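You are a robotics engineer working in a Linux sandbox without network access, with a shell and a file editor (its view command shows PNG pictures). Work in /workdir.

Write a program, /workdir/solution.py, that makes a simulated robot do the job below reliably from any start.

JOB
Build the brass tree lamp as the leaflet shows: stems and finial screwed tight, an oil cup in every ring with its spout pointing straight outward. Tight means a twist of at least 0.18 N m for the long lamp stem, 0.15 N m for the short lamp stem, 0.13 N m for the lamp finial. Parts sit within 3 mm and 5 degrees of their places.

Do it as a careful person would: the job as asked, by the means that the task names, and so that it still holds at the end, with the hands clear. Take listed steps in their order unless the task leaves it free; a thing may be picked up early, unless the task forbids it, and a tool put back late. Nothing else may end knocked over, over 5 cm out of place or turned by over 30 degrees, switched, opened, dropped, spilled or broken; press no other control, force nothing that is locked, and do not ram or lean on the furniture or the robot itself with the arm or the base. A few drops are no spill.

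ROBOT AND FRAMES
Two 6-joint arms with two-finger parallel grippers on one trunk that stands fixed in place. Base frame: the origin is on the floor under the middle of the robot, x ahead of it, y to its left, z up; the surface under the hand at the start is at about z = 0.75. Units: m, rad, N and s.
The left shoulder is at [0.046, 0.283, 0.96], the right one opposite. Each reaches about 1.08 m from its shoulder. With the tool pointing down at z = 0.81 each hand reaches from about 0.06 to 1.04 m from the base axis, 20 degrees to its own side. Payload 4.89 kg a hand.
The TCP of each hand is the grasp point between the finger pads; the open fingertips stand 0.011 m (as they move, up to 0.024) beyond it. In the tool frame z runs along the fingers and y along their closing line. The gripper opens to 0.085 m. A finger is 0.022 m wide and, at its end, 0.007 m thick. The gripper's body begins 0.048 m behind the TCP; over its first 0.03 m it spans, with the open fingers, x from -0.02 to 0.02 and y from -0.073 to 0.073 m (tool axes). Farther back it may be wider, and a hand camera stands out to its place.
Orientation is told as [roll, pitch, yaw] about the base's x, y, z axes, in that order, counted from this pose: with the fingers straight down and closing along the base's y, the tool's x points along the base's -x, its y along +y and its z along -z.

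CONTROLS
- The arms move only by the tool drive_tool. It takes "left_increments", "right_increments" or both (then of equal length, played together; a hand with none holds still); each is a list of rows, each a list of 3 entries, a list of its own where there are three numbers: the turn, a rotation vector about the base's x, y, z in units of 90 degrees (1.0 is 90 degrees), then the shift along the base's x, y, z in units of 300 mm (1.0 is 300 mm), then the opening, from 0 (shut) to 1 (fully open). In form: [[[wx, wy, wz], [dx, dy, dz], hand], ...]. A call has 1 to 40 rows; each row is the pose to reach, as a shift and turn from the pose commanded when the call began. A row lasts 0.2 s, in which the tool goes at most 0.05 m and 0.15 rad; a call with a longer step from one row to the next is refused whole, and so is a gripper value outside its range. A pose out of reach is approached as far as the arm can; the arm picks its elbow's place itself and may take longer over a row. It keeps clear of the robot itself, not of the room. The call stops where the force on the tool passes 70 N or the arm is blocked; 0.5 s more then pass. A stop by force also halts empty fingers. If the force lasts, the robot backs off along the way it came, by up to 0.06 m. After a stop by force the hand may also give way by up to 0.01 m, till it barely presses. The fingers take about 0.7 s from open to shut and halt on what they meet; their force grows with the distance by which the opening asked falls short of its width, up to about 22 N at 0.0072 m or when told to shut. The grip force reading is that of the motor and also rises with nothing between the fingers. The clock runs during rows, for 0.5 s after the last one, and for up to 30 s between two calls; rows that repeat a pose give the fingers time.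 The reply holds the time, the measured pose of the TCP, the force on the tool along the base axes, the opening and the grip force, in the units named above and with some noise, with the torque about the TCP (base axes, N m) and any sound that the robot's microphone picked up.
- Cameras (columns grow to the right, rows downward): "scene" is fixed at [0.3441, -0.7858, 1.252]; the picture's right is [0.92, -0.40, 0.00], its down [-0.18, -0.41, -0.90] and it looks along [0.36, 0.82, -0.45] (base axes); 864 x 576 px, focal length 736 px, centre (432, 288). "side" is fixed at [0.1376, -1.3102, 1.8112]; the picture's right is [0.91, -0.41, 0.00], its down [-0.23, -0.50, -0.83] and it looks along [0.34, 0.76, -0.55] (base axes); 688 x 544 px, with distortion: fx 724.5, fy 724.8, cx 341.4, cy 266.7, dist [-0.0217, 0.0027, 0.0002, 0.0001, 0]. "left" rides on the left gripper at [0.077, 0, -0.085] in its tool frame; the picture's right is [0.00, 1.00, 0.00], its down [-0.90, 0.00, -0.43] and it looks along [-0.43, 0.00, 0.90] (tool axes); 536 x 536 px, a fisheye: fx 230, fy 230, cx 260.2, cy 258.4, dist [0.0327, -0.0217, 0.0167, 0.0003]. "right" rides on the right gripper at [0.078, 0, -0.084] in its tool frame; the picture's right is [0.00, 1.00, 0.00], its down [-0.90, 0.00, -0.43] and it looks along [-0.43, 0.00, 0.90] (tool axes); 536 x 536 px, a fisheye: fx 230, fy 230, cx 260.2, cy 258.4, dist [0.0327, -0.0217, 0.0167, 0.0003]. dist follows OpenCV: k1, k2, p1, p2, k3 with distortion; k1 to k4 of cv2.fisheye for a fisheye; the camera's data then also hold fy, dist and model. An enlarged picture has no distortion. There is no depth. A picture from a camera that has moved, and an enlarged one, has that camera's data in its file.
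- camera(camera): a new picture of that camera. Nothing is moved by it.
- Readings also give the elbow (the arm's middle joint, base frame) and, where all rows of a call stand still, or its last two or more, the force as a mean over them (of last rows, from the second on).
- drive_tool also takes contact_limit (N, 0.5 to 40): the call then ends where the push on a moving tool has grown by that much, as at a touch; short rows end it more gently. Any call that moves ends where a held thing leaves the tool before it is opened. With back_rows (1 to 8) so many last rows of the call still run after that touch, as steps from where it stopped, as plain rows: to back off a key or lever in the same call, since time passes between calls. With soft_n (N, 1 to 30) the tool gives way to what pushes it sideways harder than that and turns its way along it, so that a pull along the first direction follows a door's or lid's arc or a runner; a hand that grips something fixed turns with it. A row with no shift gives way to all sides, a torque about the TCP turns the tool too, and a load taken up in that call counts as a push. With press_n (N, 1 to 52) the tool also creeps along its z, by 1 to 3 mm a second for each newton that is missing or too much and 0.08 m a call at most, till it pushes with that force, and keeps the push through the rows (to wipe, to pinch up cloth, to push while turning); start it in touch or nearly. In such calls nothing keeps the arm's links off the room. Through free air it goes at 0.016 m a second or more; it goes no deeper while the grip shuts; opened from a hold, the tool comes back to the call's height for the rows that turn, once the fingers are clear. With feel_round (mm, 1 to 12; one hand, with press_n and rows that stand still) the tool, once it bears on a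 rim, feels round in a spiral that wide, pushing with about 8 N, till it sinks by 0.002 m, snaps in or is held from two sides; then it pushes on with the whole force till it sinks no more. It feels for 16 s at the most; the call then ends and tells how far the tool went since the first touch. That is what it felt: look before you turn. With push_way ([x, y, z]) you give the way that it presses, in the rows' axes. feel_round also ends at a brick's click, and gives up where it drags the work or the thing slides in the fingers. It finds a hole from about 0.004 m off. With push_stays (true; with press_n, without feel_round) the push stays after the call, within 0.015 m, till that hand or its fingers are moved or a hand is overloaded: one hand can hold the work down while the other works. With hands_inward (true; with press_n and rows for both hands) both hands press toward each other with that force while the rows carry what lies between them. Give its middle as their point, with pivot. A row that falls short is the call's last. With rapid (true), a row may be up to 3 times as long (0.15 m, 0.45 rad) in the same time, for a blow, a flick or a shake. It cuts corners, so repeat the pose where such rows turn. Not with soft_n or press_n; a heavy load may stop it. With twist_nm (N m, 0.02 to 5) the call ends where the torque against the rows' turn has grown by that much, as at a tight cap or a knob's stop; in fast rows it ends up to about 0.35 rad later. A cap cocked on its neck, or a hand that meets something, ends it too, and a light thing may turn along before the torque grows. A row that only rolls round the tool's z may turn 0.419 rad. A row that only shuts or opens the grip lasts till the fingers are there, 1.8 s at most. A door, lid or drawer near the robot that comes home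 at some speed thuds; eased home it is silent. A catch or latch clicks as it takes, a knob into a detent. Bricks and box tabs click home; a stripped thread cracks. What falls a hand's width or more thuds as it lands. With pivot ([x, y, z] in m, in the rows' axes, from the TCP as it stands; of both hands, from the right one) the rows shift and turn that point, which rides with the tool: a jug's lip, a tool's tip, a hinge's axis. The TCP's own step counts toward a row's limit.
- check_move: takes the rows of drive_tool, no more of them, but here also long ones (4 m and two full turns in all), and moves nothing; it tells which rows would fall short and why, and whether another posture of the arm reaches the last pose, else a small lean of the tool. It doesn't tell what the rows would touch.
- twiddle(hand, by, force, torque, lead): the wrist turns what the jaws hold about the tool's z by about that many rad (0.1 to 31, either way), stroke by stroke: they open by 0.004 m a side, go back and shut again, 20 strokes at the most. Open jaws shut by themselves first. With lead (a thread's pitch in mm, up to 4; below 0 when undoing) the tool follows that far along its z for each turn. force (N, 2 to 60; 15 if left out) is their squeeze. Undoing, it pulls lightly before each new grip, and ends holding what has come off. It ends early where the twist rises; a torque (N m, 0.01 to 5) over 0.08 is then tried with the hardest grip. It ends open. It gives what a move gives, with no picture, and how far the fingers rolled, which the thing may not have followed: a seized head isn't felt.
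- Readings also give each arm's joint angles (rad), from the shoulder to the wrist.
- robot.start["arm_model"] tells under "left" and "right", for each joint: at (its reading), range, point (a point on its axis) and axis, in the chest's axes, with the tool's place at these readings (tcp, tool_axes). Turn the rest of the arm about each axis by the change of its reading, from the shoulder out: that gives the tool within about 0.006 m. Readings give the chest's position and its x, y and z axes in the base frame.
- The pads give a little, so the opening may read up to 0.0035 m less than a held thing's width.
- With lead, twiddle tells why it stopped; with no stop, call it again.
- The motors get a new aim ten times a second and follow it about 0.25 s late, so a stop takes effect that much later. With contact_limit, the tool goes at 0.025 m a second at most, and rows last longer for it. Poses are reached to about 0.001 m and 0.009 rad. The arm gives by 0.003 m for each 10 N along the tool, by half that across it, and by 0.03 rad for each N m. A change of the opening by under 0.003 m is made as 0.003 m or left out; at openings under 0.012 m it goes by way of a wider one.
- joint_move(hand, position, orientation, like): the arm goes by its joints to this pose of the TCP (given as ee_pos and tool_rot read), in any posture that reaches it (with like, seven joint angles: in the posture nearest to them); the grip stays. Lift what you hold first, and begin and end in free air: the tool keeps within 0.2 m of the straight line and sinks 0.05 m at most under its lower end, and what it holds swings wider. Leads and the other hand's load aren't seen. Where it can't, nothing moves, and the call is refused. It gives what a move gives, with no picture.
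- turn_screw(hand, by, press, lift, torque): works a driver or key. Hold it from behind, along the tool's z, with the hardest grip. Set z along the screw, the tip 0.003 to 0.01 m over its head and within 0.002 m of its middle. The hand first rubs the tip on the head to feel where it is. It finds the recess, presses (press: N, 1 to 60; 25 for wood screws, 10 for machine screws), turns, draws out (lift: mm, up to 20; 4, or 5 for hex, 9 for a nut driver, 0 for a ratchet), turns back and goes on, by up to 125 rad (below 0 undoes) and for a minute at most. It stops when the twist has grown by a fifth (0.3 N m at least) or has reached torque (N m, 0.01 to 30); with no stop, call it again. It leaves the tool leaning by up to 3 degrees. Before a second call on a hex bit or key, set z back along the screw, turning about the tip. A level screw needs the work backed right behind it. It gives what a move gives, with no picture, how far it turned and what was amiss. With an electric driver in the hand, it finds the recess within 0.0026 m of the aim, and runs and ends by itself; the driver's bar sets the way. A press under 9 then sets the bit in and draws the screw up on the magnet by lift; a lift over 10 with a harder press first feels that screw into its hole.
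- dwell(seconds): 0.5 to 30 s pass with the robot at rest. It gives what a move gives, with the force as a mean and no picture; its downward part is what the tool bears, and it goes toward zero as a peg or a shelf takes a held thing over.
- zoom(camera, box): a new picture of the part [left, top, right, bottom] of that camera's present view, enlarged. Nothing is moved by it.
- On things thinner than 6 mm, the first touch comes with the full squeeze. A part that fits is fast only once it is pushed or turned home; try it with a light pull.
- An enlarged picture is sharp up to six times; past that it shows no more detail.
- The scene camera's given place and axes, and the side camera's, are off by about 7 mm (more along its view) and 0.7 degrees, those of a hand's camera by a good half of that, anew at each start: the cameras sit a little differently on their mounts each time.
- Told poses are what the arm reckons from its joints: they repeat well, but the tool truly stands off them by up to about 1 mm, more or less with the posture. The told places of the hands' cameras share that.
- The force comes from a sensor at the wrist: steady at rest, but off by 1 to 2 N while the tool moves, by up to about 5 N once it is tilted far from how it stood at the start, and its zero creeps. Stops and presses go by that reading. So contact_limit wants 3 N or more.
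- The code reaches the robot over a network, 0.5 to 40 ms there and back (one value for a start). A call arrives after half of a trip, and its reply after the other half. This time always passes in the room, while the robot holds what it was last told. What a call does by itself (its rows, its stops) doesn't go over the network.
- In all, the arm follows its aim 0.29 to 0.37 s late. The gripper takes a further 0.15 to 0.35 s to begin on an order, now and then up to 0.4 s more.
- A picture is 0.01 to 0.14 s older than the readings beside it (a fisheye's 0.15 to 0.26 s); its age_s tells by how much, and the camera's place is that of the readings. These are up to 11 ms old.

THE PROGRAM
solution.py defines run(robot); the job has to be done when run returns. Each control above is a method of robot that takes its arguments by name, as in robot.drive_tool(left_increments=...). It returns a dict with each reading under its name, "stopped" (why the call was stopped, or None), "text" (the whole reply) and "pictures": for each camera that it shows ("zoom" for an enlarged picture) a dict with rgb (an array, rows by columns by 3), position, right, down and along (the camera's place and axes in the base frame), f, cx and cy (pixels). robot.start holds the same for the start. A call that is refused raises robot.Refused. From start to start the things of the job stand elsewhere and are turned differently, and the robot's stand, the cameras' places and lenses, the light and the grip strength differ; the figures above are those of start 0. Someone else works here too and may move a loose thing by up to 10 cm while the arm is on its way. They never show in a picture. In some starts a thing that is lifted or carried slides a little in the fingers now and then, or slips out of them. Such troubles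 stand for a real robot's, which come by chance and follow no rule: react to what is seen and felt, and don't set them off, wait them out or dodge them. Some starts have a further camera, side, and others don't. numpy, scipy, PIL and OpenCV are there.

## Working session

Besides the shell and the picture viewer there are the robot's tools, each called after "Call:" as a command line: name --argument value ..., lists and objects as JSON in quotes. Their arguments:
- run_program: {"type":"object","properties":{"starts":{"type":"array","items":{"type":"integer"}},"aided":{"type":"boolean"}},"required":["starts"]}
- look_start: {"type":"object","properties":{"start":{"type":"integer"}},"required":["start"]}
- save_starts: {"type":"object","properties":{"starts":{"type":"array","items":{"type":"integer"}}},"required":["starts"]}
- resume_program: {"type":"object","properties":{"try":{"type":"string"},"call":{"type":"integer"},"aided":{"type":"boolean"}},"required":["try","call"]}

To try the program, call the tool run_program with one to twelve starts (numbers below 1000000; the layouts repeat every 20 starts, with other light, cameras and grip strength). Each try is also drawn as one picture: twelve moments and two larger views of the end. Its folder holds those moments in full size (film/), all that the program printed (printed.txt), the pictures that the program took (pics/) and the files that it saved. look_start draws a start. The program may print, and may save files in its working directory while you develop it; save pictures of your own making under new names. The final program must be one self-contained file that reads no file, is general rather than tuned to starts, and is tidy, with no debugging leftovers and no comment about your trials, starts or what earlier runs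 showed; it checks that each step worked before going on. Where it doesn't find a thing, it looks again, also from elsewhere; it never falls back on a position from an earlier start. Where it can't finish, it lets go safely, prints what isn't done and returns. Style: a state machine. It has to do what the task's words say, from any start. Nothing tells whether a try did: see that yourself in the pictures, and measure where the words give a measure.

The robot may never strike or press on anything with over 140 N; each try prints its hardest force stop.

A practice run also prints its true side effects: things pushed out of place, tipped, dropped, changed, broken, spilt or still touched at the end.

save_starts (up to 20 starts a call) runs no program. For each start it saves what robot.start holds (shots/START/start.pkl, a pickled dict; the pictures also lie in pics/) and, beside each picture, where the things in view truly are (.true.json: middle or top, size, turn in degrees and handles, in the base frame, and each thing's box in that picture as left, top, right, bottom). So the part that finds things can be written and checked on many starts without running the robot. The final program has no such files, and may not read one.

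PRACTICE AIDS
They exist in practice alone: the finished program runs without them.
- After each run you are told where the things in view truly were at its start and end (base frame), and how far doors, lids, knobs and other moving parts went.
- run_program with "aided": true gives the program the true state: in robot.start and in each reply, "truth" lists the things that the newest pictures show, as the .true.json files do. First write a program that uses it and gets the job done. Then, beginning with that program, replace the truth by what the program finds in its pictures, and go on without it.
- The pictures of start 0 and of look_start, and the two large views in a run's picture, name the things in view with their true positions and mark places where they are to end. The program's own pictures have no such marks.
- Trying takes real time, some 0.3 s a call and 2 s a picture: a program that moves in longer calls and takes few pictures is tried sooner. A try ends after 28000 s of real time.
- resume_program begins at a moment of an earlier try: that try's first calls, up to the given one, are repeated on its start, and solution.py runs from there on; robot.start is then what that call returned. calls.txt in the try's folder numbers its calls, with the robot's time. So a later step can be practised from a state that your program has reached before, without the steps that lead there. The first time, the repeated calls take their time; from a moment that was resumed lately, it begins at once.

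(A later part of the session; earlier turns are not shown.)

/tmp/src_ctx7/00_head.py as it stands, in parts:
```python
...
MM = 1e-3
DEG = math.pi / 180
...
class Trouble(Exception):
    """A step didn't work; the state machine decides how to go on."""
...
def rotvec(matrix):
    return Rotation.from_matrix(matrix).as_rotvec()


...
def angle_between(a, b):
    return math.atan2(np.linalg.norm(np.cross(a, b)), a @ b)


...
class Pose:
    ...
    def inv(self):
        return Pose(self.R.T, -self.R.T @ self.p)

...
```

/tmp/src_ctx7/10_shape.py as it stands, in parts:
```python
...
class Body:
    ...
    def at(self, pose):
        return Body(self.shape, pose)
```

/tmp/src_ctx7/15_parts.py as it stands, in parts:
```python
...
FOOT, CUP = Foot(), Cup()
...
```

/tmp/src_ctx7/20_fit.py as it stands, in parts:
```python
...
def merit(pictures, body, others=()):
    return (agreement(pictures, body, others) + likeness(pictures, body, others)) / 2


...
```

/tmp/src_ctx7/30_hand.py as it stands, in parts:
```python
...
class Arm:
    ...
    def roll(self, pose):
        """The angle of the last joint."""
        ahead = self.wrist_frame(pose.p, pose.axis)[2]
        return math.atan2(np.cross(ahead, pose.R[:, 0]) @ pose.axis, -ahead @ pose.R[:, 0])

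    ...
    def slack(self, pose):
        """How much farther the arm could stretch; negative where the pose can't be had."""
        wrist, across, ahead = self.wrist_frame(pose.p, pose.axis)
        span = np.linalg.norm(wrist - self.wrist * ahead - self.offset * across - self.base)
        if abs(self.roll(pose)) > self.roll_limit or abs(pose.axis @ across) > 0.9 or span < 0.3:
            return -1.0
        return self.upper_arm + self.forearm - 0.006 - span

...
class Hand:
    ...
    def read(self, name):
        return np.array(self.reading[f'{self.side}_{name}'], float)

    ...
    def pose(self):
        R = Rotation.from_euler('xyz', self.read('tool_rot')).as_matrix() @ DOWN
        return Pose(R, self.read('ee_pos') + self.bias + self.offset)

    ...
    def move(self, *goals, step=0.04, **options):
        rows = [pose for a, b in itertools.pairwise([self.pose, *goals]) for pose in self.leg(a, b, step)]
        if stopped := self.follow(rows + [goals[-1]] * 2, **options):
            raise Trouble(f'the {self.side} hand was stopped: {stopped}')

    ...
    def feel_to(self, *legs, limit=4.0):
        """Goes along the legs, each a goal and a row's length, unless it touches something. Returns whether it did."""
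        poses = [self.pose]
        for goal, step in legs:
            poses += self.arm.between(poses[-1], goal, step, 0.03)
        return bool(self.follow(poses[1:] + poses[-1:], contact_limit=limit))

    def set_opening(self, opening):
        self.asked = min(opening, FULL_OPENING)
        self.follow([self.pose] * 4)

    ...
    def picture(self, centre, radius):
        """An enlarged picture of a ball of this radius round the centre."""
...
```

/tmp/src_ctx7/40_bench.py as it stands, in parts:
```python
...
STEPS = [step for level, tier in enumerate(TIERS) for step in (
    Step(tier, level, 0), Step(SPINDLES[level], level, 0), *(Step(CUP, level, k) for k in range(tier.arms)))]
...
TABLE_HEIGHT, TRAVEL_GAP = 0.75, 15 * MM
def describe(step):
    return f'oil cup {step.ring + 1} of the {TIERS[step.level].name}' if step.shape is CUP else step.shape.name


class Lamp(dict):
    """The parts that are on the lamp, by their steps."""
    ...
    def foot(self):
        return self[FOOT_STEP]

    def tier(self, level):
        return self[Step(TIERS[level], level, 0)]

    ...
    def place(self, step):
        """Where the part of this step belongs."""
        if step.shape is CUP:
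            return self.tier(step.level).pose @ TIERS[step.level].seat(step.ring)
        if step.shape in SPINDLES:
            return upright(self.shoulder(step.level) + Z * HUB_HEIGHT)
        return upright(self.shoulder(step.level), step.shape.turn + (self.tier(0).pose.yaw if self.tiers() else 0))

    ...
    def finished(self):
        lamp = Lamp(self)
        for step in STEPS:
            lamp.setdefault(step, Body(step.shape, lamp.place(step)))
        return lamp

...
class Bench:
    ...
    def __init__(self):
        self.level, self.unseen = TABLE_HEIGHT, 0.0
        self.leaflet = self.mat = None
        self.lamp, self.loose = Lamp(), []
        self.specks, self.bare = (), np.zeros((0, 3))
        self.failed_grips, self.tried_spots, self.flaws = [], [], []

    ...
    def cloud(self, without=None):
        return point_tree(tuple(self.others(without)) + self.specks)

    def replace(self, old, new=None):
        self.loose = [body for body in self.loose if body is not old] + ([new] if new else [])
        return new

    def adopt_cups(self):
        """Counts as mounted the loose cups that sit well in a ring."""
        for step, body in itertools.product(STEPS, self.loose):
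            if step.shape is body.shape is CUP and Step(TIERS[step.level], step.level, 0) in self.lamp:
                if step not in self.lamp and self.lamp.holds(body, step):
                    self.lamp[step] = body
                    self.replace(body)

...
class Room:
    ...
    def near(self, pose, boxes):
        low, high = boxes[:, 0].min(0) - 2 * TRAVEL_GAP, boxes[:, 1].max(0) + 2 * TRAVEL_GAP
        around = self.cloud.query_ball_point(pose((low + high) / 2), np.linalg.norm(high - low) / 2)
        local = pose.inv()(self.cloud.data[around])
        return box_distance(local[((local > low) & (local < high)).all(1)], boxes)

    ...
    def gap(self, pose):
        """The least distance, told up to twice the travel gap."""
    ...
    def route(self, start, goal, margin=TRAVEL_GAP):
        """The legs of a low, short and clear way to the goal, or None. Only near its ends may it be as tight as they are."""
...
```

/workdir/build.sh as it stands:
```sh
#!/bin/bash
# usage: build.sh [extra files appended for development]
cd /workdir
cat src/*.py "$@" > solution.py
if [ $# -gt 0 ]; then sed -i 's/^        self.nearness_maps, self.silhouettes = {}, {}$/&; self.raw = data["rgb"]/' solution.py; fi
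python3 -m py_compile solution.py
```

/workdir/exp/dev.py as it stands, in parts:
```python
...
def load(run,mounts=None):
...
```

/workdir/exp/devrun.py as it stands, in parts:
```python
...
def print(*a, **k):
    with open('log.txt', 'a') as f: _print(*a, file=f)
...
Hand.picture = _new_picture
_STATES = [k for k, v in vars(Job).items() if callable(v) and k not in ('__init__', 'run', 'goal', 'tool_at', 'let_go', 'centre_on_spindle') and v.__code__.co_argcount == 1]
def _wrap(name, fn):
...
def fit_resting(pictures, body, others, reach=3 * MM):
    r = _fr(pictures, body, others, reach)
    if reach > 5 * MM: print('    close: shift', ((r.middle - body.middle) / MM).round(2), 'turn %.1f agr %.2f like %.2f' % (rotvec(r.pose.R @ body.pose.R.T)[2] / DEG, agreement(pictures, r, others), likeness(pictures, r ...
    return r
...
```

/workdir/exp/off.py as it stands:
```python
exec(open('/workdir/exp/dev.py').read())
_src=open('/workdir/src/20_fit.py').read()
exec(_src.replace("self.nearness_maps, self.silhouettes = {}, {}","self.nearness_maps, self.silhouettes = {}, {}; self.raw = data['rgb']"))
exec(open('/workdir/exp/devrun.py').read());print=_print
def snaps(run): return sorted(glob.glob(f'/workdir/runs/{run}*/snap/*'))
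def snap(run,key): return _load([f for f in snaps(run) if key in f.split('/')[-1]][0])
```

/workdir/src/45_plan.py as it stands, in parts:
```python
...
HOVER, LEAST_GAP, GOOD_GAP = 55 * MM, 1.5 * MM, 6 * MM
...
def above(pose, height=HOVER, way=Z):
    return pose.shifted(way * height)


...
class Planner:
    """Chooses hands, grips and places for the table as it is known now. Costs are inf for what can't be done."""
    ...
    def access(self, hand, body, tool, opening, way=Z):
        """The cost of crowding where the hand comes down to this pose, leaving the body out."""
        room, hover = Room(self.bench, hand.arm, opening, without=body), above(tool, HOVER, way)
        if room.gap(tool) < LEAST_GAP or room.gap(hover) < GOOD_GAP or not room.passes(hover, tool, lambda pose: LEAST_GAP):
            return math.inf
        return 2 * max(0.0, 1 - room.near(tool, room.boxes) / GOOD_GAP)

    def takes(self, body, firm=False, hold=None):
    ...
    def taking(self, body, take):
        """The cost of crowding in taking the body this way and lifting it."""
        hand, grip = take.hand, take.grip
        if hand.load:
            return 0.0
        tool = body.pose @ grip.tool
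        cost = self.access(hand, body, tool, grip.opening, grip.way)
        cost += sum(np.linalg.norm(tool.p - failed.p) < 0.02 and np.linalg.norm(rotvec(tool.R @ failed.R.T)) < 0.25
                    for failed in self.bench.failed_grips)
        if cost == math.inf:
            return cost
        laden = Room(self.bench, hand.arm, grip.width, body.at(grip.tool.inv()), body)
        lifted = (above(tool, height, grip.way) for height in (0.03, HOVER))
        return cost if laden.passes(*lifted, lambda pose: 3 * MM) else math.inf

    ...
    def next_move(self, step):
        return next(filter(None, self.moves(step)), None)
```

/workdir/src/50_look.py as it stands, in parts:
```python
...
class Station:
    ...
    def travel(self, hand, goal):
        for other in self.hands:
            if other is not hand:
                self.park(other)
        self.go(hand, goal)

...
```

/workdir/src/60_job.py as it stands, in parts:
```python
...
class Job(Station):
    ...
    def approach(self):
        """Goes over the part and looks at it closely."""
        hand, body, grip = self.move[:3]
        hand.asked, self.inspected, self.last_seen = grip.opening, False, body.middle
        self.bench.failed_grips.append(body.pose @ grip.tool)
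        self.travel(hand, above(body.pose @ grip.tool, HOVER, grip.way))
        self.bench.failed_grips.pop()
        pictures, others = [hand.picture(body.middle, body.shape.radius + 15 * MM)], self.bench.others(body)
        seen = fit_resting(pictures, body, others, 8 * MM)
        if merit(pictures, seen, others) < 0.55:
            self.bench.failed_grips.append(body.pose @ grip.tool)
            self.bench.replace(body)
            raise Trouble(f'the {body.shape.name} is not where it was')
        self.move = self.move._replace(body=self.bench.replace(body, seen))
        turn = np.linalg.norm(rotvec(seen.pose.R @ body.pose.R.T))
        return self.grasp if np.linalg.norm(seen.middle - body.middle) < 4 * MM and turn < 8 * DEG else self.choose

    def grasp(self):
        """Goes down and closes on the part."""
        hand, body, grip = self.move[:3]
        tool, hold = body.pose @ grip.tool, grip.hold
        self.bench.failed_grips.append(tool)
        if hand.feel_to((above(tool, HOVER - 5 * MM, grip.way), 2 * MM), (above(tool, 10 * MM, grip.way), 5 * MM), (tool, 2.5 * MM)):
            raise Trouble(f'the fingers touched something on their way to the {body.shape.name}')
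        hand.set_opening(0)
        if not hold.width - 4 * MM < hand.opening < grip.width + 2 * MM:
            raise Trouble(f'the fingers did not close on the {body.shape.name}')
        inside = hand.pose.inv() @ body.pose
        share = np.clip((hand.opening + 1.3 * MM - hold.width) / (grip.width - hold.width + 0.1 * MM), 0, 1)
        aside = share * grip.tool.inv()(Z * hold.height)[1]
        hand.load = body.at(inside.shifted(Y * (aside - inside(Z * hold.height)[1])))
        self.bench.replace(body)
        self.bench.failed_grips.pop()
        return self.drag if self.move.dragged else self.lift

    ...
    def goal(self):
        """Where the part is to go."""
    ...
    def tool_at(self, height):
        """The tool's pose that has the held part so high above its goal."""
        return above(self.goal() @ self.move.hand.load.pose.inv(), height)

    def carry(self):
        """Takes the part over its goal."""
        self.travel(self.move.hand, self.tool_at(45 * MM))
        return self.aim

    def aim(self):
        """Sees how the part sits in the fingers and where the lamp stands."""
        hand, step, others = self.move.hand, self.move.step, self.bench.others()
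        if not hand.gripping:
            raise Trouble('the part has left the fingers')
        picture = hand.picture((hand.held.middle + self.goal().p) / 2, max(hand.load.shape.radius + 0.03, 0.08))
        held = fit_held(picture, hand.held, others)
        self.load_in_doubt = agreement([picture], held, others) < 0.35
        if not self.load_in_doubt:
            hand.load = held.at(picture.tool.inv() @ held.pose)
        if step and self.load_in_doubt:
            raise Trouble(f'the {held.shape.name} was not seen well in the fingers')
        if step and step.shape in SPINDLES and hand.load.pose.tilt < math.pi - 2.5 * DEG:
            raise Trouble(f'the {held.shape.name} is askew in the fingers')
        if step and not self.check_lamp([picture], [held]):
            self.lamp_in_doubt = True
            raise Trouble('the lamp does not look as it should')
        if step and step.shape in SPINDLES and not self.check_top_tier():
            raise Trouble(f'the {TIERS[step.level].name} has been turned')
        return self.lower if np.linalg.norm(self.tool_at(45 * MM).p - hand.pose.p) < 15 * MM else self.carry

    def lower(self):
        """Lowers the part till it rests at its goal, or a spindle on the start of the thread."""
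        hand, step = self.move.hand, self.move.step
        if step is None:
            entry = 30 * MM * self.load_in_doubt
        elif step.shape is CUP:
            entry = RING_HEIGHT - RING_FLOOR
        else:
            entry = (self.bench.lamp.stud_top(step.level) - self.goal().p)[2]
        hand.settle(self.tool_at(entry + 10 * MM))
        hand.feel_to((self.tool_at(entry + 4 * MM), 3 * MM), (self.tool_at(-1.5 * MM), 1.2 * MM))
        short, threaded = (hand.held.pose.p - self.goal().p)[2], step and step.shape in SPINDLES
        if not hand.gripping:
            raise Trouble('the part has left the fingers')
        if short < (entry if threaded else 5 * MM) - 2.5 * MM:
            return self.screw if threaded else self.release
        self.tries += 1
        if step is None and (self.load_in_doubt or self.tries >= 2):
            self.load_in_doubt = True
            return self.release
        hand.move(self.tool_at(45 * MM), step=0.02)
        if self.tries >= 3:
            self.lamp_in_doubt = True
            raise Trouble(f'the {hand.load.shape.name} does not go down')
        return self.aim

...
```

```bash
cd /workdir && cat exp/dev.py | head -40; cat > exp/r1.py <<'E'
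exec(open('/workdir/exp/off.py').read())
job, name, n = snap('034', '0576_carry')
hand = job.move.hand
room = job.room(hand)
print('start gap', room.gap(hand.pose), 'lean', angle_between(job.tool_at(0).axis, -Z)/DEG, job.tool_at(0).axis, job.goal().p - job.bench.lamp.foot.pose.p)
for h in (0, 5, 10, 15, 20, 25, 30, 35, 45, 55):
    t = job.tool_at(h*MM)
    points = t(hand.load.skin)
    print(h, 'slack %.3f gap %.4f boxes %.4f load %.4f' % (hand.arm.slack(t), room.gap(t), room.near(t, room.boxes), room.cloud.query(points)[0].min()), 'roll', hand.arm.roll(t), hand.arm.roll(hand.pose))
E
python3 exp/r1.py
```

```text
import glob,pickle,sys,time
sys.path.insert(0,'/workdir/exp')
import rect
for _f in sorted(glob.glob('/workdir/src/*.py')):
    exec(compile(open(_f).read(),_f,'exec'))
NOM=Pose(np.array([[0,1,0],[-0.90286,0,-0.42993],[-0.42993,0,0.90286]]).T,[0.0769,0,-0.0843])
def oldpic(e,mount=NOM,ee=False):
    p=e['pic'];C=Rotation.from_matrix(np.stack([p['right'],p['down'],p['along']],1)).as_matrix()
    tool=Pose(C,p['position'])@NOM.inv()
    if ee: tool=Pose(tool.R,e['p'])
    P=Picture(p,tool,mount,np.full(3,255.));P.raw=p['rgb'];return P
def overlay(P,bodies,others=(),s=1,crop=None,txt=''):
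    im=cv2.resize(np.clip(P.raw,0,255).astype(np.uint8),None,fx=s,fy=s,interpolation=cv2.INTER_CUBIC)
    for k,b in enumerate(bodies):
        idx=P.visible_edges(b,list(bodies[:k])+list(bodies[k+1:])+list(others),most=3000)
        if not len(idx): continue
        px,n=P.edge_pixels(b,idx);st,w=P.find_edges(px,n,3.)
        lim=max(1.2,0.25*MM*P.pixels_per_metre(b.middle))
        for q,a,c in zip(px,st,w):
            cv2.circle(im,tuple(np.round(((q+.5)*s-.5)*16).astype(int)),14,(0,160,0) if c>0 and abs(a)<lim else (0,60,255),-1,cv2.LINE_AA,4)
    if txt: cv2.putText(im,txt,(4,14),0,.5,(0,255,255),1)
    return im
def aspic(P):
    C=P.camera
    return dict(position=C.p,right=C.R[:,0],down=C.R[:,1],along=C.R[:,2],f=P.f,cx=P.centre[0]+.5,cy=P.centre[1]+.5,rgb=P.raw)
def morph(shape,lofts):
    import copy
    s=copy.copy(shape);V=np.concatenate([l.reshape(-1,3) for l in lofts]);s.vertices=V
    s.points=V[s.ends[:,0]]*(1-s.along[:,None])+V[s.ends[:,1]]*s.along[:,None];return s
np.set_printoptions(precision=3,suppress=True,linewidth=160)
def load(run,mounts=None):
    d=pickle.load(open(f'/workdir/runs/{run}/log.pkl','rb'));out={}
    for side,L in d['log'].items():
        white=np.max([white_level(e[1]['rgb']) for e in L[:1]],0)
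        for tag,data,R,p,op in L:
            tool=Pose(R,p)
            P=Picture(data,tool,mounts[side] if mounts else TOLD_MOUNT,white,[Body(Shape([box_loft(*b) for b in gripper_boxes(op)[:8]],spacing=1.0),tool)]);P.raw=data['rgb']
            out.setdefault(side,{}).setdefault(tag,[]).append(P)
    return out,d['truth']
RUNS=['009_start%d'%s for s in (1,4,8,10,13,18)]
start gap 0.03 lean 15.12650971322146 [-0.002  0.261 -0.965] [ 0.044 -0.076  0.078]
0 slack 0.167 gap 0.0002 boxes 0.0079 load 0.0002 roll 1.3886826778070434 -0.3236824017900712
5 slack 0.166 gap 0.0011 boxes 0.0085 load 0.0011 roll 1.3886826778070434 -0.3236824017900712
10 slack 0.165 gap 0.0043 boxes 0.0072 load 0.0043 roll 1.3886826778070434 -0.3236824017900712
15 slack 0.164 gap 0.0061 boxes 0.0061 load 0.0088 roll 1.3886826778070434 -0.3236824017900712
20 slack 0.162 gap 0.0051 boxes 0.0051 load 0.0137 roll 1.3886826778070434 -0.3236824017900712
25 slack 0.161 gap 0.0047 boxes 0.0047 load 0.0186 roll 1.3886826778070434 -0.3236824017900712
30 slack 0.160 gap 0.0044 boxes 0.0044 load 0.0236 roll 1.3886826778070434 -0.3236824017900712
35 slack 0.159 gap 0.0027 boxes 0.0027 load 0.0227 roll 1.3886826778070434 -0.3236824017900712
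45 slack 0.156 gap 0.0001 boxes 0.0001 load 0.0127 roll 1.3886826778070434 -0.3236824017900712
55 slack 0.153 gap 0.0027 boxes 0.0043 load 0.0027 roll 1.3886826778070434 -0.3236824017900712
```

```bash
cd /workdir && python3 - <<'E'
def sub(f, a, b):
    s = open(f).read(); assert s.count(a) == 1, (f, a, s.count(a)); open(f, 'w').write(s.replace(a, b))
sub('src/45_plan.py', '''        """The cost of crowding where the hand comes down to this pose, leaving the body out."""
''', '''        """The cost of crowding, and of failures before, where the hand comes down to this pose. The body is left out."""
''')
sub('src/45_plan.py', '''        return 2 * max(0.0, 1 - room.near(tool, room.boxes) / GOOD_GAP)
''', '''        failures = sum(np.linalg.norm(tool.p - failed.p) < 0.02 and np.linalg.norm(rotvec(tool.R @ failed.R.T)) < 0.25
                       for failed in self.bench.failed_poses)
        return failures + 2 * max(0.0, 1 - room.near(tool, room.boxes) / GOOD_GAP)
''')
sub('src/45_plan.py', '''        cost = self.access(hand, body, tool, grip.opening, grip.way)
        cost += sum(np.linalg.norm(tool.p - failed.p) < 0.02 and np.linalg.norm(rotvec(tool.R @ failed.R.T)) < 0.25
                    for failed in self.bench.failed_grips)
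        if cost == math.inf:
''', '''        if (cost := self.access(hand, body, tool, grip.opening, grip.way)) == math.inf:
''')
sub('src/40_bench.py', "self.failed_grips, self.tried_spots", "self.failed_poses, self.tried_spots")
sub('src/40_bench.py', '''    def adopt_cups(self):
''', '''    @contextlib.contextmanager
    def trying(self, tool):
        """Remembers this pose of the tool as a poor one, unless the block gets through without trouble."""
        self.failed_poses.append(tool)
        yield
        self.failed_poses.pop()

    def adopt_cups(self):
''')
sub('src/60_job.py', '''        self.bench.failed_grips.append(body.pose @ grip.tool)
        self.travel(hand, above(body.pose @ grip.tool, HOVER, grip.way))
        self.bench.failed_grips.pop()
        pictures, others = [hand.picture(body.middle, body.shape.radius + 15 * MM)], self.bench.others(body)
        seen = fit_resting(pictures, body, others, 8 * MM)
        if merit(pictures, seen, others) < 0.55:
            self.bench.failed_grips.append(body.pose @ grip.tool)
            self.bench.replace(body)
            raise Trouble(f'the {body.shape.name} is not where it was')
''', '''        with self.bench.trying(tool := body.pose @ grip.tool):
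            self.travel(hand, above(tool, HOVER, grip.way))
            pictures, others = [hand.picture(body.middle, body.shape.radius + 15 * MM)], self.bench.others(body)
            seen = fit_resting(pictures, body, others, 8 * MM)
            if merit(pictures, seen, others) < 0.55:
                self.bench.replace(body)
                raise Trouble(f'the {body.shape.name} is not where it was')
''')
sub('src/60_job.py', '''        self.bench.failed_grips.append(tool)
        if hand.feel_to((above(tool, HOVER - 5 * MM, grip.way), 2 * MM), (above(tool, 10 * MM, grip.way), 5 * MM), (tool, 2.5 * MM)):
            raise Trouble(f'the fingers touched something on their way to the {body.shape.name}')
        hand.set_opening(0)
        if not hold.width - 4 * MM < hand.opening < grip.width + 2 * MM:
            raise Trouble(f'the fingers did not close on the {body.shape.name}')
''', '''        legs = (above(tool, HOVER - 5 * MM, grip.way), 2 * MM), (above(tool, 10 * MM, grip.way), 5 * MM), (tool, 2.5 * MM)
        with self.bench.trying(tool):
            if hand.feel_to(*legs):
                raise Trouble(f'the fingers touched something on their way to the {body.shape.name}')
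            hand.set_opening(0)
            if not hold.width - 4 * MM < hand.opening < grip.width + 2 * MM:
                raise Trouble(f'the fingers did not close on the {body.shape.name}')
''')
sub('src/60_job.py', '''        self.bench.failed_grips.pop()
        return self.drag''', '''        return self.drag''')
sub('src/60_job.py', '''    def carry(self):
        """Takes the part over its goal."""
        self.travel(self.move.hand, self.tool_at(45 * MM))
        return self.aim
''', '''    def hover(self):
        """The tool's pose from which the part is let down; a low one for a cup that goes in under a higher tier."""
        step, room = self.move.step, self.room(self.move.hand)
        gaps = (room.gap(self.tool_at(height * MM)) for height in range(25, 50, 5))
        return self.tool_at(20 * MM if step and step.shape is CUP and min(gaps) < 4 * MM else 45 * MM)

    def carry(self):
        """Takes the part over its goal."""
        with self.bench.trying(self.tool_at(0)):
            self.travel(self.move.hand, self.hover())
        return self.aim
''')
sub('src/60_job.py', "np.linalg.norm(self.tool_at(45 * MM).p - hand.pose.p)", "np.linalg.norm(self.hover().p - hand.pose.p)")
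sub('src/60_job.py', "hand.move(self.tool_at(45 * MM), step=0.02)", "hand.move(self.hover(), step=0.02)")
sub('exp/devrun.py', "'goal', 'tool_at',", "'goal', 'tool_at', 'hover',")
E
grep -n "failed_grips" src/*.py exp/devrun.py
cat > exp/r1.py <<'E'
exec(open('/workdir/exp/off.py').read())
job, name, n = snap('034', '0576_carry')
job.bench.failed_poses = []
hand = job.move.hand
room = job.room(hand)
t=time.time()
h = job.hover(); print(h.p - job.tool_at(0).p)
for m in (TRAVEL_GAP, 4*MM):
    legs = room.route(hand.pose, h, m); print(m, legs and [l.p for l in legs], time.time()-t)
# every ring of the finished lamp, filled last
job, name, n = snap('034', '0571_choose')
job.bench.failed_poses = []
cup = job.bench.loose[0]; full = job.bench.lamp.finished()
for step in STEPS:
    if step.shape is CUP:
        job.bench.lamp = Lamp({s: b for s, b in full.items() if s != step}); job.bench.loose = [cup]
        t = time.time(); move = Planner(job.bench, job.hands).next_move(step)
        out = f'{describe(step)} dir {full.place(step).yaw/DEG:.0f} '
        if move and not move.step:
            job.bench.loose = [cup.at(move.goal)]; move = Planner(job.bench, job.hands).next_move(step); out += 'staged '
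        if move and move.step:
            job.move = move; hand = move.hand; hand.load = move.body.at(move.grip.tool.inv()); job.bench.loose = []
            hand.reading[hand.side + '_opening'] = 0.040
            room = job.room(hand); h = job.hover(); start = above(move.body.pose @ move.grip.tool)
            out += f'{hand.side} lean {angle_between(h.axis, -Z)/DEG:.0f} hover {(h.p - job.tool_at(0).p)[2]:.3f} gap {room.gap(h):.4f} route {[bool(room.route(start, h, m)) for m in (TRAVEL_GAP, 4*MM)]}'
            hand.load = None
        print(out, '%.0fs' % (time.time() - t), flush=True)
E
python3 exp/r1.py
```

```text
[0.   0.   0.02]
0.015 [array([ 0.671, -0.251,  0.85 ]), array([ 0.752, -0.097,  0.894]), array([ 0.752, -0.097,  0.894])] 0.44310450553894043
0.004 [array([ 0.691, -0.216,  0.85 ]), array([ 0.752, -0.097,  0.894]), array([ 0.752, -0.097,  0.894])] 0.6198432445526123
oil cup 1 of the large lamp tier dir -0  415s
oil cup 2 of the large lamp tier dir 60 left lean 30 hover 0.045 gap 0.0099 route [False, True] 77s
oil cup 3 of the large lamp tier dir 120 right lean 30 hover 0.020 gap 0.0137 route [True, True] 21s
oil cup 4 of the large lamp tier dir 180 right lean 15 hover 0.045 gap 0.0138 route [True, True] 2s
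oil cup 5 of the large lamp tier dir -120 right lean 30 hover 0.045 gap 0.0053 route [True, True] 3s
oil cup 6 of the large lamp tier dir -60 right lean 15 hover 0.020 gap 0.0055 route [True, True] 3s
oil cup 1 of the medium lamp tier dir 45 left lean 30 hover 0.045 gap 0.0105 route [True, True] 40s
Still running in the background as job /tmp/bash_jobs.1000/b7533e65c97e (pid 620).
```

```bash
cd /workdir && cat /tmp/bash_jobs.1000/b7533e65c97e/stdout
```

```text
[0.   0.   0.02]
0.015 [array([ 0.671, -0.251,  0.85 ]), array([ 0.752, -0.097,  0.894]), array([ 0.752, -0.097,  0.894])] 0.44310450553894043
0.004 [array([ 0.691, -0.216,  0.85 ]), array([ 0.752, -0.097,  0.894]), array([ 0.752, -0.097,  0.894])] 0.6198432445526123
oil cup 1 of the large lamp tier dir -0  415s
oil cup 2 of the large lamp tier dir 60 left lean 30 hover 0.045 gap 0.0099 route [False, True] 77s
oil cup 3 of the large lamp tier dir 120 right lean 30 hover 0.020 gap 0.0137 route [True, True] 21s
oil cup 4 of the large lamp tier dir 180 right lean 15 hover 0.045 gap 0.0138 route [True, True] 2s
oil cup 5 of the large lamp tier dir -120 right lean 30 hover 0.045 gap 0.0053 route [True, True] 3s
oil cup 6 of the large lamp tier dir -60 right lean 15 hover 0.020 gap 0.0055 route [True, True] 3s
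oil cup 1 of the medium lamp tier dir 45 left lean 30 hover 0.045 gap 0.0105 route [True, True] 40s
```

```bash
cd /workdir && ./build.sh exp/devrun.py && cat exp/resume.txt; free -m
```

```text
/workdir/runs/030_start3118/snap/0435_tighten.pkl
               total        used        free      shared  buff/cache   available
Mem:            3984         504        3348          13         377        3480
Swap:              0           0           0
```

Call:
resume_program --try "030_start3118" --call 435 --aided true

```text
start 3118: the program ran to its end; ended at 1942 s after 164 calls; force stops 0; side effects: none; picture: runs/035_start3118/film.png
truly, at the start (base frame, m): lamp foot middle [0.71, -0.019, 0.81], turned -80.0 degrees; oil cup middle [0.625, -0.159, 0.772], turned -90.0 degrees; oil cup middle [0.625, -0.234, 0.772], turned -90.0 degrees; oil cup middle [0.625, -0.309, 0.772], turned -90.0 degrees; large lamp tier middle [0.699, 0.306, 0.767], turned 0.0 degrees; oil cup middle [0.699, -0.159, 0.772], turned -90.0 degrees; oil cup middle [0.699, -0.234, 0.772], turned -90.0 degrees; medium lamp tier middle [0.86, 0.165, 0.767], turned -70.0 degrees; oil cup middle [0.625, -0.384, 0.772], turned -90.0 degrees; oil cup middle [0.699, -0.309, 0.772], turned -90.0 degrees; oil cup middle [0.699, -0.384, 0.772], turned -90.0 degrees; oil cup middle [0.773, -0.159, 0.772], turned -90.0 degrees; small lamp tier middle [0.891, 0.348, 0.767], turned -75.0 degrees; oil cup middle [0.773, -0.234, 0.772], turned -90.0 degrees; oil cup middle [0.773, -0.309, 0.772], turned -90.0 degrees; oil cup middle [0.773, -0.384, 0.772], turned -90.0 degrees
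truly, at the end (base frame, m): lamp foot middle [0.709, -0.019, 0.81], turned -80.0 degrees; oil cup middle [0.663, 0.061, 0.85], turned 120.0 degrees; oil cup middle [0.756, -0.099, 0.85], turned -60.0 degrees; oil cup middle [0.661, -0.067, 0.936], turned -135.0 degrees; large lamp tier middle [0.709, -0.018, 0.842], turned -30.0 degrees; oil cup middle [0.801, -0.019, 0.85], turned 0.0 degrees; oil cup middle [0.616, -0.019, 0.85], turned 179.0 degrees; medium lamp tier middle [0.71, -0.019, 0.928], turned -90.0 degrees; oil cup middle [0.685, 0.027, 1.004], turned 118.0 degrees; oil cup middle [0.759, 0.028, 0.936], turned 44.0 degrees; oil cup middle [0.757, -0.068, 0.936], turned -46.0 degrees; oil cup middle [0.755, 0.061, 0.85], turned 60.0 degrees; small lamp tier middle [0.721, -0.019, 0.996], turned -92.0 degrees; oil cup middle [0.663, -0.097, 0.85], turned -119.0 degrees; oil cup middle [0.663, 0.03, 0.936], turned 134.0 degrees; oil cup middle [0.759, -0.02, 1.004], turned -2.0 degrees
```

```bash
cd /workdir; cat /tmp/bash_jobs.1000/b7533e65c97e/stdout | tail -7; grep -vE "step:|seated" runs/035_start3118/log.txt | cut -c1-220 | tail -50
```

```text
oil cup 1 of the medium lamp tier dir 45 left lean 30 hover 0.045 gap 0.0105 route [True, True] 40s
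oil cup 2 of the medium lamp tier dir 135  526s
oil cup 3 of the medium lamp tier dir -135 right lean 30 hover 0.020 gap 0.0048 route [True, True] 4s
oil cup 4 of the medium lamp tier dir -45 right lean 15 hover 0.045 gap 0.0093 route [True, True] 1s
oil cup 1 of the small lamp tier dir -2 right lean 0 hover 0.045 gap 0.0143 route [True, True] 1s
oil cup 2 of the small lamp tier dir 118 right lean 0 hover 0.045 gap 0.0143 route [True, True] 14s
oil cup 3 of the small lamp tier dir -122 right lean 0 hover 0.045 gap 0.0140 route [True, True] 1s
[529 t=1674 cpu=14] release
[531 t=1678 cpu=14] check
    lamp: shift [ 0.25 -0.2  -0.1 ] yaws [ 0.  44.6 -2.1] agr [0.86 0.57 0.08 0.47 0.38 0.58 0.69]
[532 t=1678 cpu=16] choose
[532 t=1678 cpu=16] approach r oil cup [ 0.851 -0.381  0.772] -> oil cup 3 of the small lamp tier tilt 0->0 lean 0 w 41
    close: shift [ 1.48 -0.74  0.  ] turn 5.7 agr 0.63 like 0.96
[534 t=1686 cpu=17] grasp
      felt False off goal [-0.26 -0.05 -0.13]
[536 t=1693 cpu=17] lift
[537 t=1695 cpu=17] carry
[538 t=1700 cpu=18] aim
    held: shift [ 0.38  0.16 -1.09] turn [ 0.  -0.5  0.2] agr 0.46->0.78 like 0.92
    lamp: shift [-0.29  0.23 -0.37] yaws [-0.1 44.7 -2.1] agr [0.84 0.54 0.   0.68 0.   0.78 0.74]
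[539 t=1700 cpu=19] lower
    #543 r 15 rows {'contact_limit': 4.0} -> stopped in row 14 (right hand): touch F[-1.4 -0.7  0.8] T[ 0.1  -0.2   0.02] op 39.5
      felt True off goal [0.14 0.17 2.48]
[543 t=1710 cpu=19] release
[545 t=1714 cpu=19] check
    lamp: shift [ 0.14  0.42 -0.58] yaws [-0.1 44.7 -2.2] agr [0.91 0.55 0.   0.65 0.12 0.45 0.77]
[546 t=1714 cpu=22] choose
[546 t=1714 cpu=22] inspect
    lamp: shift [-0.3  -0.59  0.74] yaws [-0.1 44.7 -2.1] agr [0.68 0.55 0.57 0.5  0.48 0.44 0.56]
    plan: []
    lamp: shift [ 0.12  0.46 -0.02] yaws [-0.1 45.  -1.9] agr [0.78 0.6  0.61 0.55 0.   0.   0.  ]
    plan: [('oil cup', [0.689, -0.217, 0.772], 0)]
[568 t=1805 cpu=84] choose
[568 t=1805 cpu=86] approach r oil cup [ 0.689 -0.217  0.772] -> oil cup 6 of the large lamp tier tilt 0->0 lean 15 w 41
    close: shift [ 1.31 -0.27  0.  ] turn 2.6 agr 0.72 like 0.93
[570 t=1840 cpu=87] grasp
      felt False off goal [0.09 0.06 0.62]
[572 t=1847 cpu=87] lift
[573 t=1849 cpu=87] carry
[574 t=1855 cpu=87] aim
    held: shift [-0.33  0.14 -0.62] turn [ 0.2 -0.6  0.5] agr 0.39->0.66 like 0.97
    lamp: shift [ 0.07 -0.22  0.45] yaws [-0.1 45.  -1.9] agr [0.75 0.6  0.74 0.   0.   0.   0.  ]
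[575 t=1855 cpu=88] lower
    #579 r 15 rows {'contact_limit': 4.0} -> stopped in row 15 (right hand): touch F[-1.9 -1.5  1.1] T[ 0.16 -0.26 -0.03] op 40.1
      felt True off goal [ 0.48 -0.91  1.73]
[579 t=1864 cpu=88] release
[581 t=1868 cpu=88] check
    lamp: shift [ 0.05 -0.52  0.09] yaws [-0.1 45.  -1.9] agr [0.71 0.59 0.63 0.   0.   0.   0.  ]
[582 t=1868 cpu=89] choose
[582 t=1868 cpu=89] inspect
    lamp: shift [-0.16  0.27 -0.39] yaws [-0.2 44.8 -2. ] agr [0.67 0.56 0.58 0.5  0.47 0.47 0.56]
    plan: []
[595 t=1907 cpu=136] choose
[595 t=1907 cpu=136] finish
The lamp is built.
JUDGE [('lamp f', -80.0, 0, 0.81), ('large ', -30.0, 0, 0.842), ('medium', -90.0, 0, 0.928), ('small ', -92.0, 0, 0.996)]
JUDGE cups 12 6:0/0/0 6:1/0/0 6:0/0/0 6:1/-1/0 6:0/0/0 6:2/1/0 4:0/0/0 4:2/-1/0 4:1/-1/0 4:2/-1/0 3:2/0/0 3:1/0/0
```

```bash
cd /workdir && python3 exp/tq.py 'runs/035*/log.txt'; head -45 runs/035_start3118/log.txt | cut -c1-160 | grep -v "step: Tz 0.0"
```

```text
[435 t=0 cpu=0] tighten
    #440 twiddle {'hand': 'right', 'by': 0.3, 'force': 60, 'lead': 1.0, 'torque': 0.2015} -> None | fingers rolled: 0.297 strokes: 1
      wait: Tz 0.020 op 38.8 yaw -2.760
    #463 twiddle {'hand': 'right', 'by': 0.3, 'force': 60, 'lead': 1.0, 'torque': 0.2015} -> None | fingers rolled: 0.297 strokes: 1
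      wait: Tz 0.030 op 38.4 yaw -2.756
    #488 twiddle {'hand': 'right', 'by': 0.3, 'force': 60, 'lead': 1.0, 'torque': 0.2015} -> None | fingers rolled: 0.297 strokes: 1
      wait: Tz 0.020 op 38.4 yaw -2.762
      step: Tz 0.15 op 26.0 gf 38
      step: Tz 0.17 op 26.0 gf 38
      step: Tz 0.17 op 26.0 gf 39
      step: Tz 0.21 op 26.0 gf 39
[498 t=1585 cpu=1] release
[500 t=1589 cpu=1] check
    lamp: shift [-0.28  0.23 -0.69] yaws [ 0.1 44.8 -1.9] agr [0.79 0.58 0.62 0.57 0.62 0.65 0.57]
    seated lamp finial off [ 0.13 -0.13 -0.16] tilt 0.3 turn -0.0 agr 0.57
[505 t=1599 cpu=6] choose
[505 t=1599 cpu=6] approach r oil cup [ 0.771 -0.382  0.772] -> oil cup 1 of the small lamp tier tilt 0->0 lean 0 w 41
```

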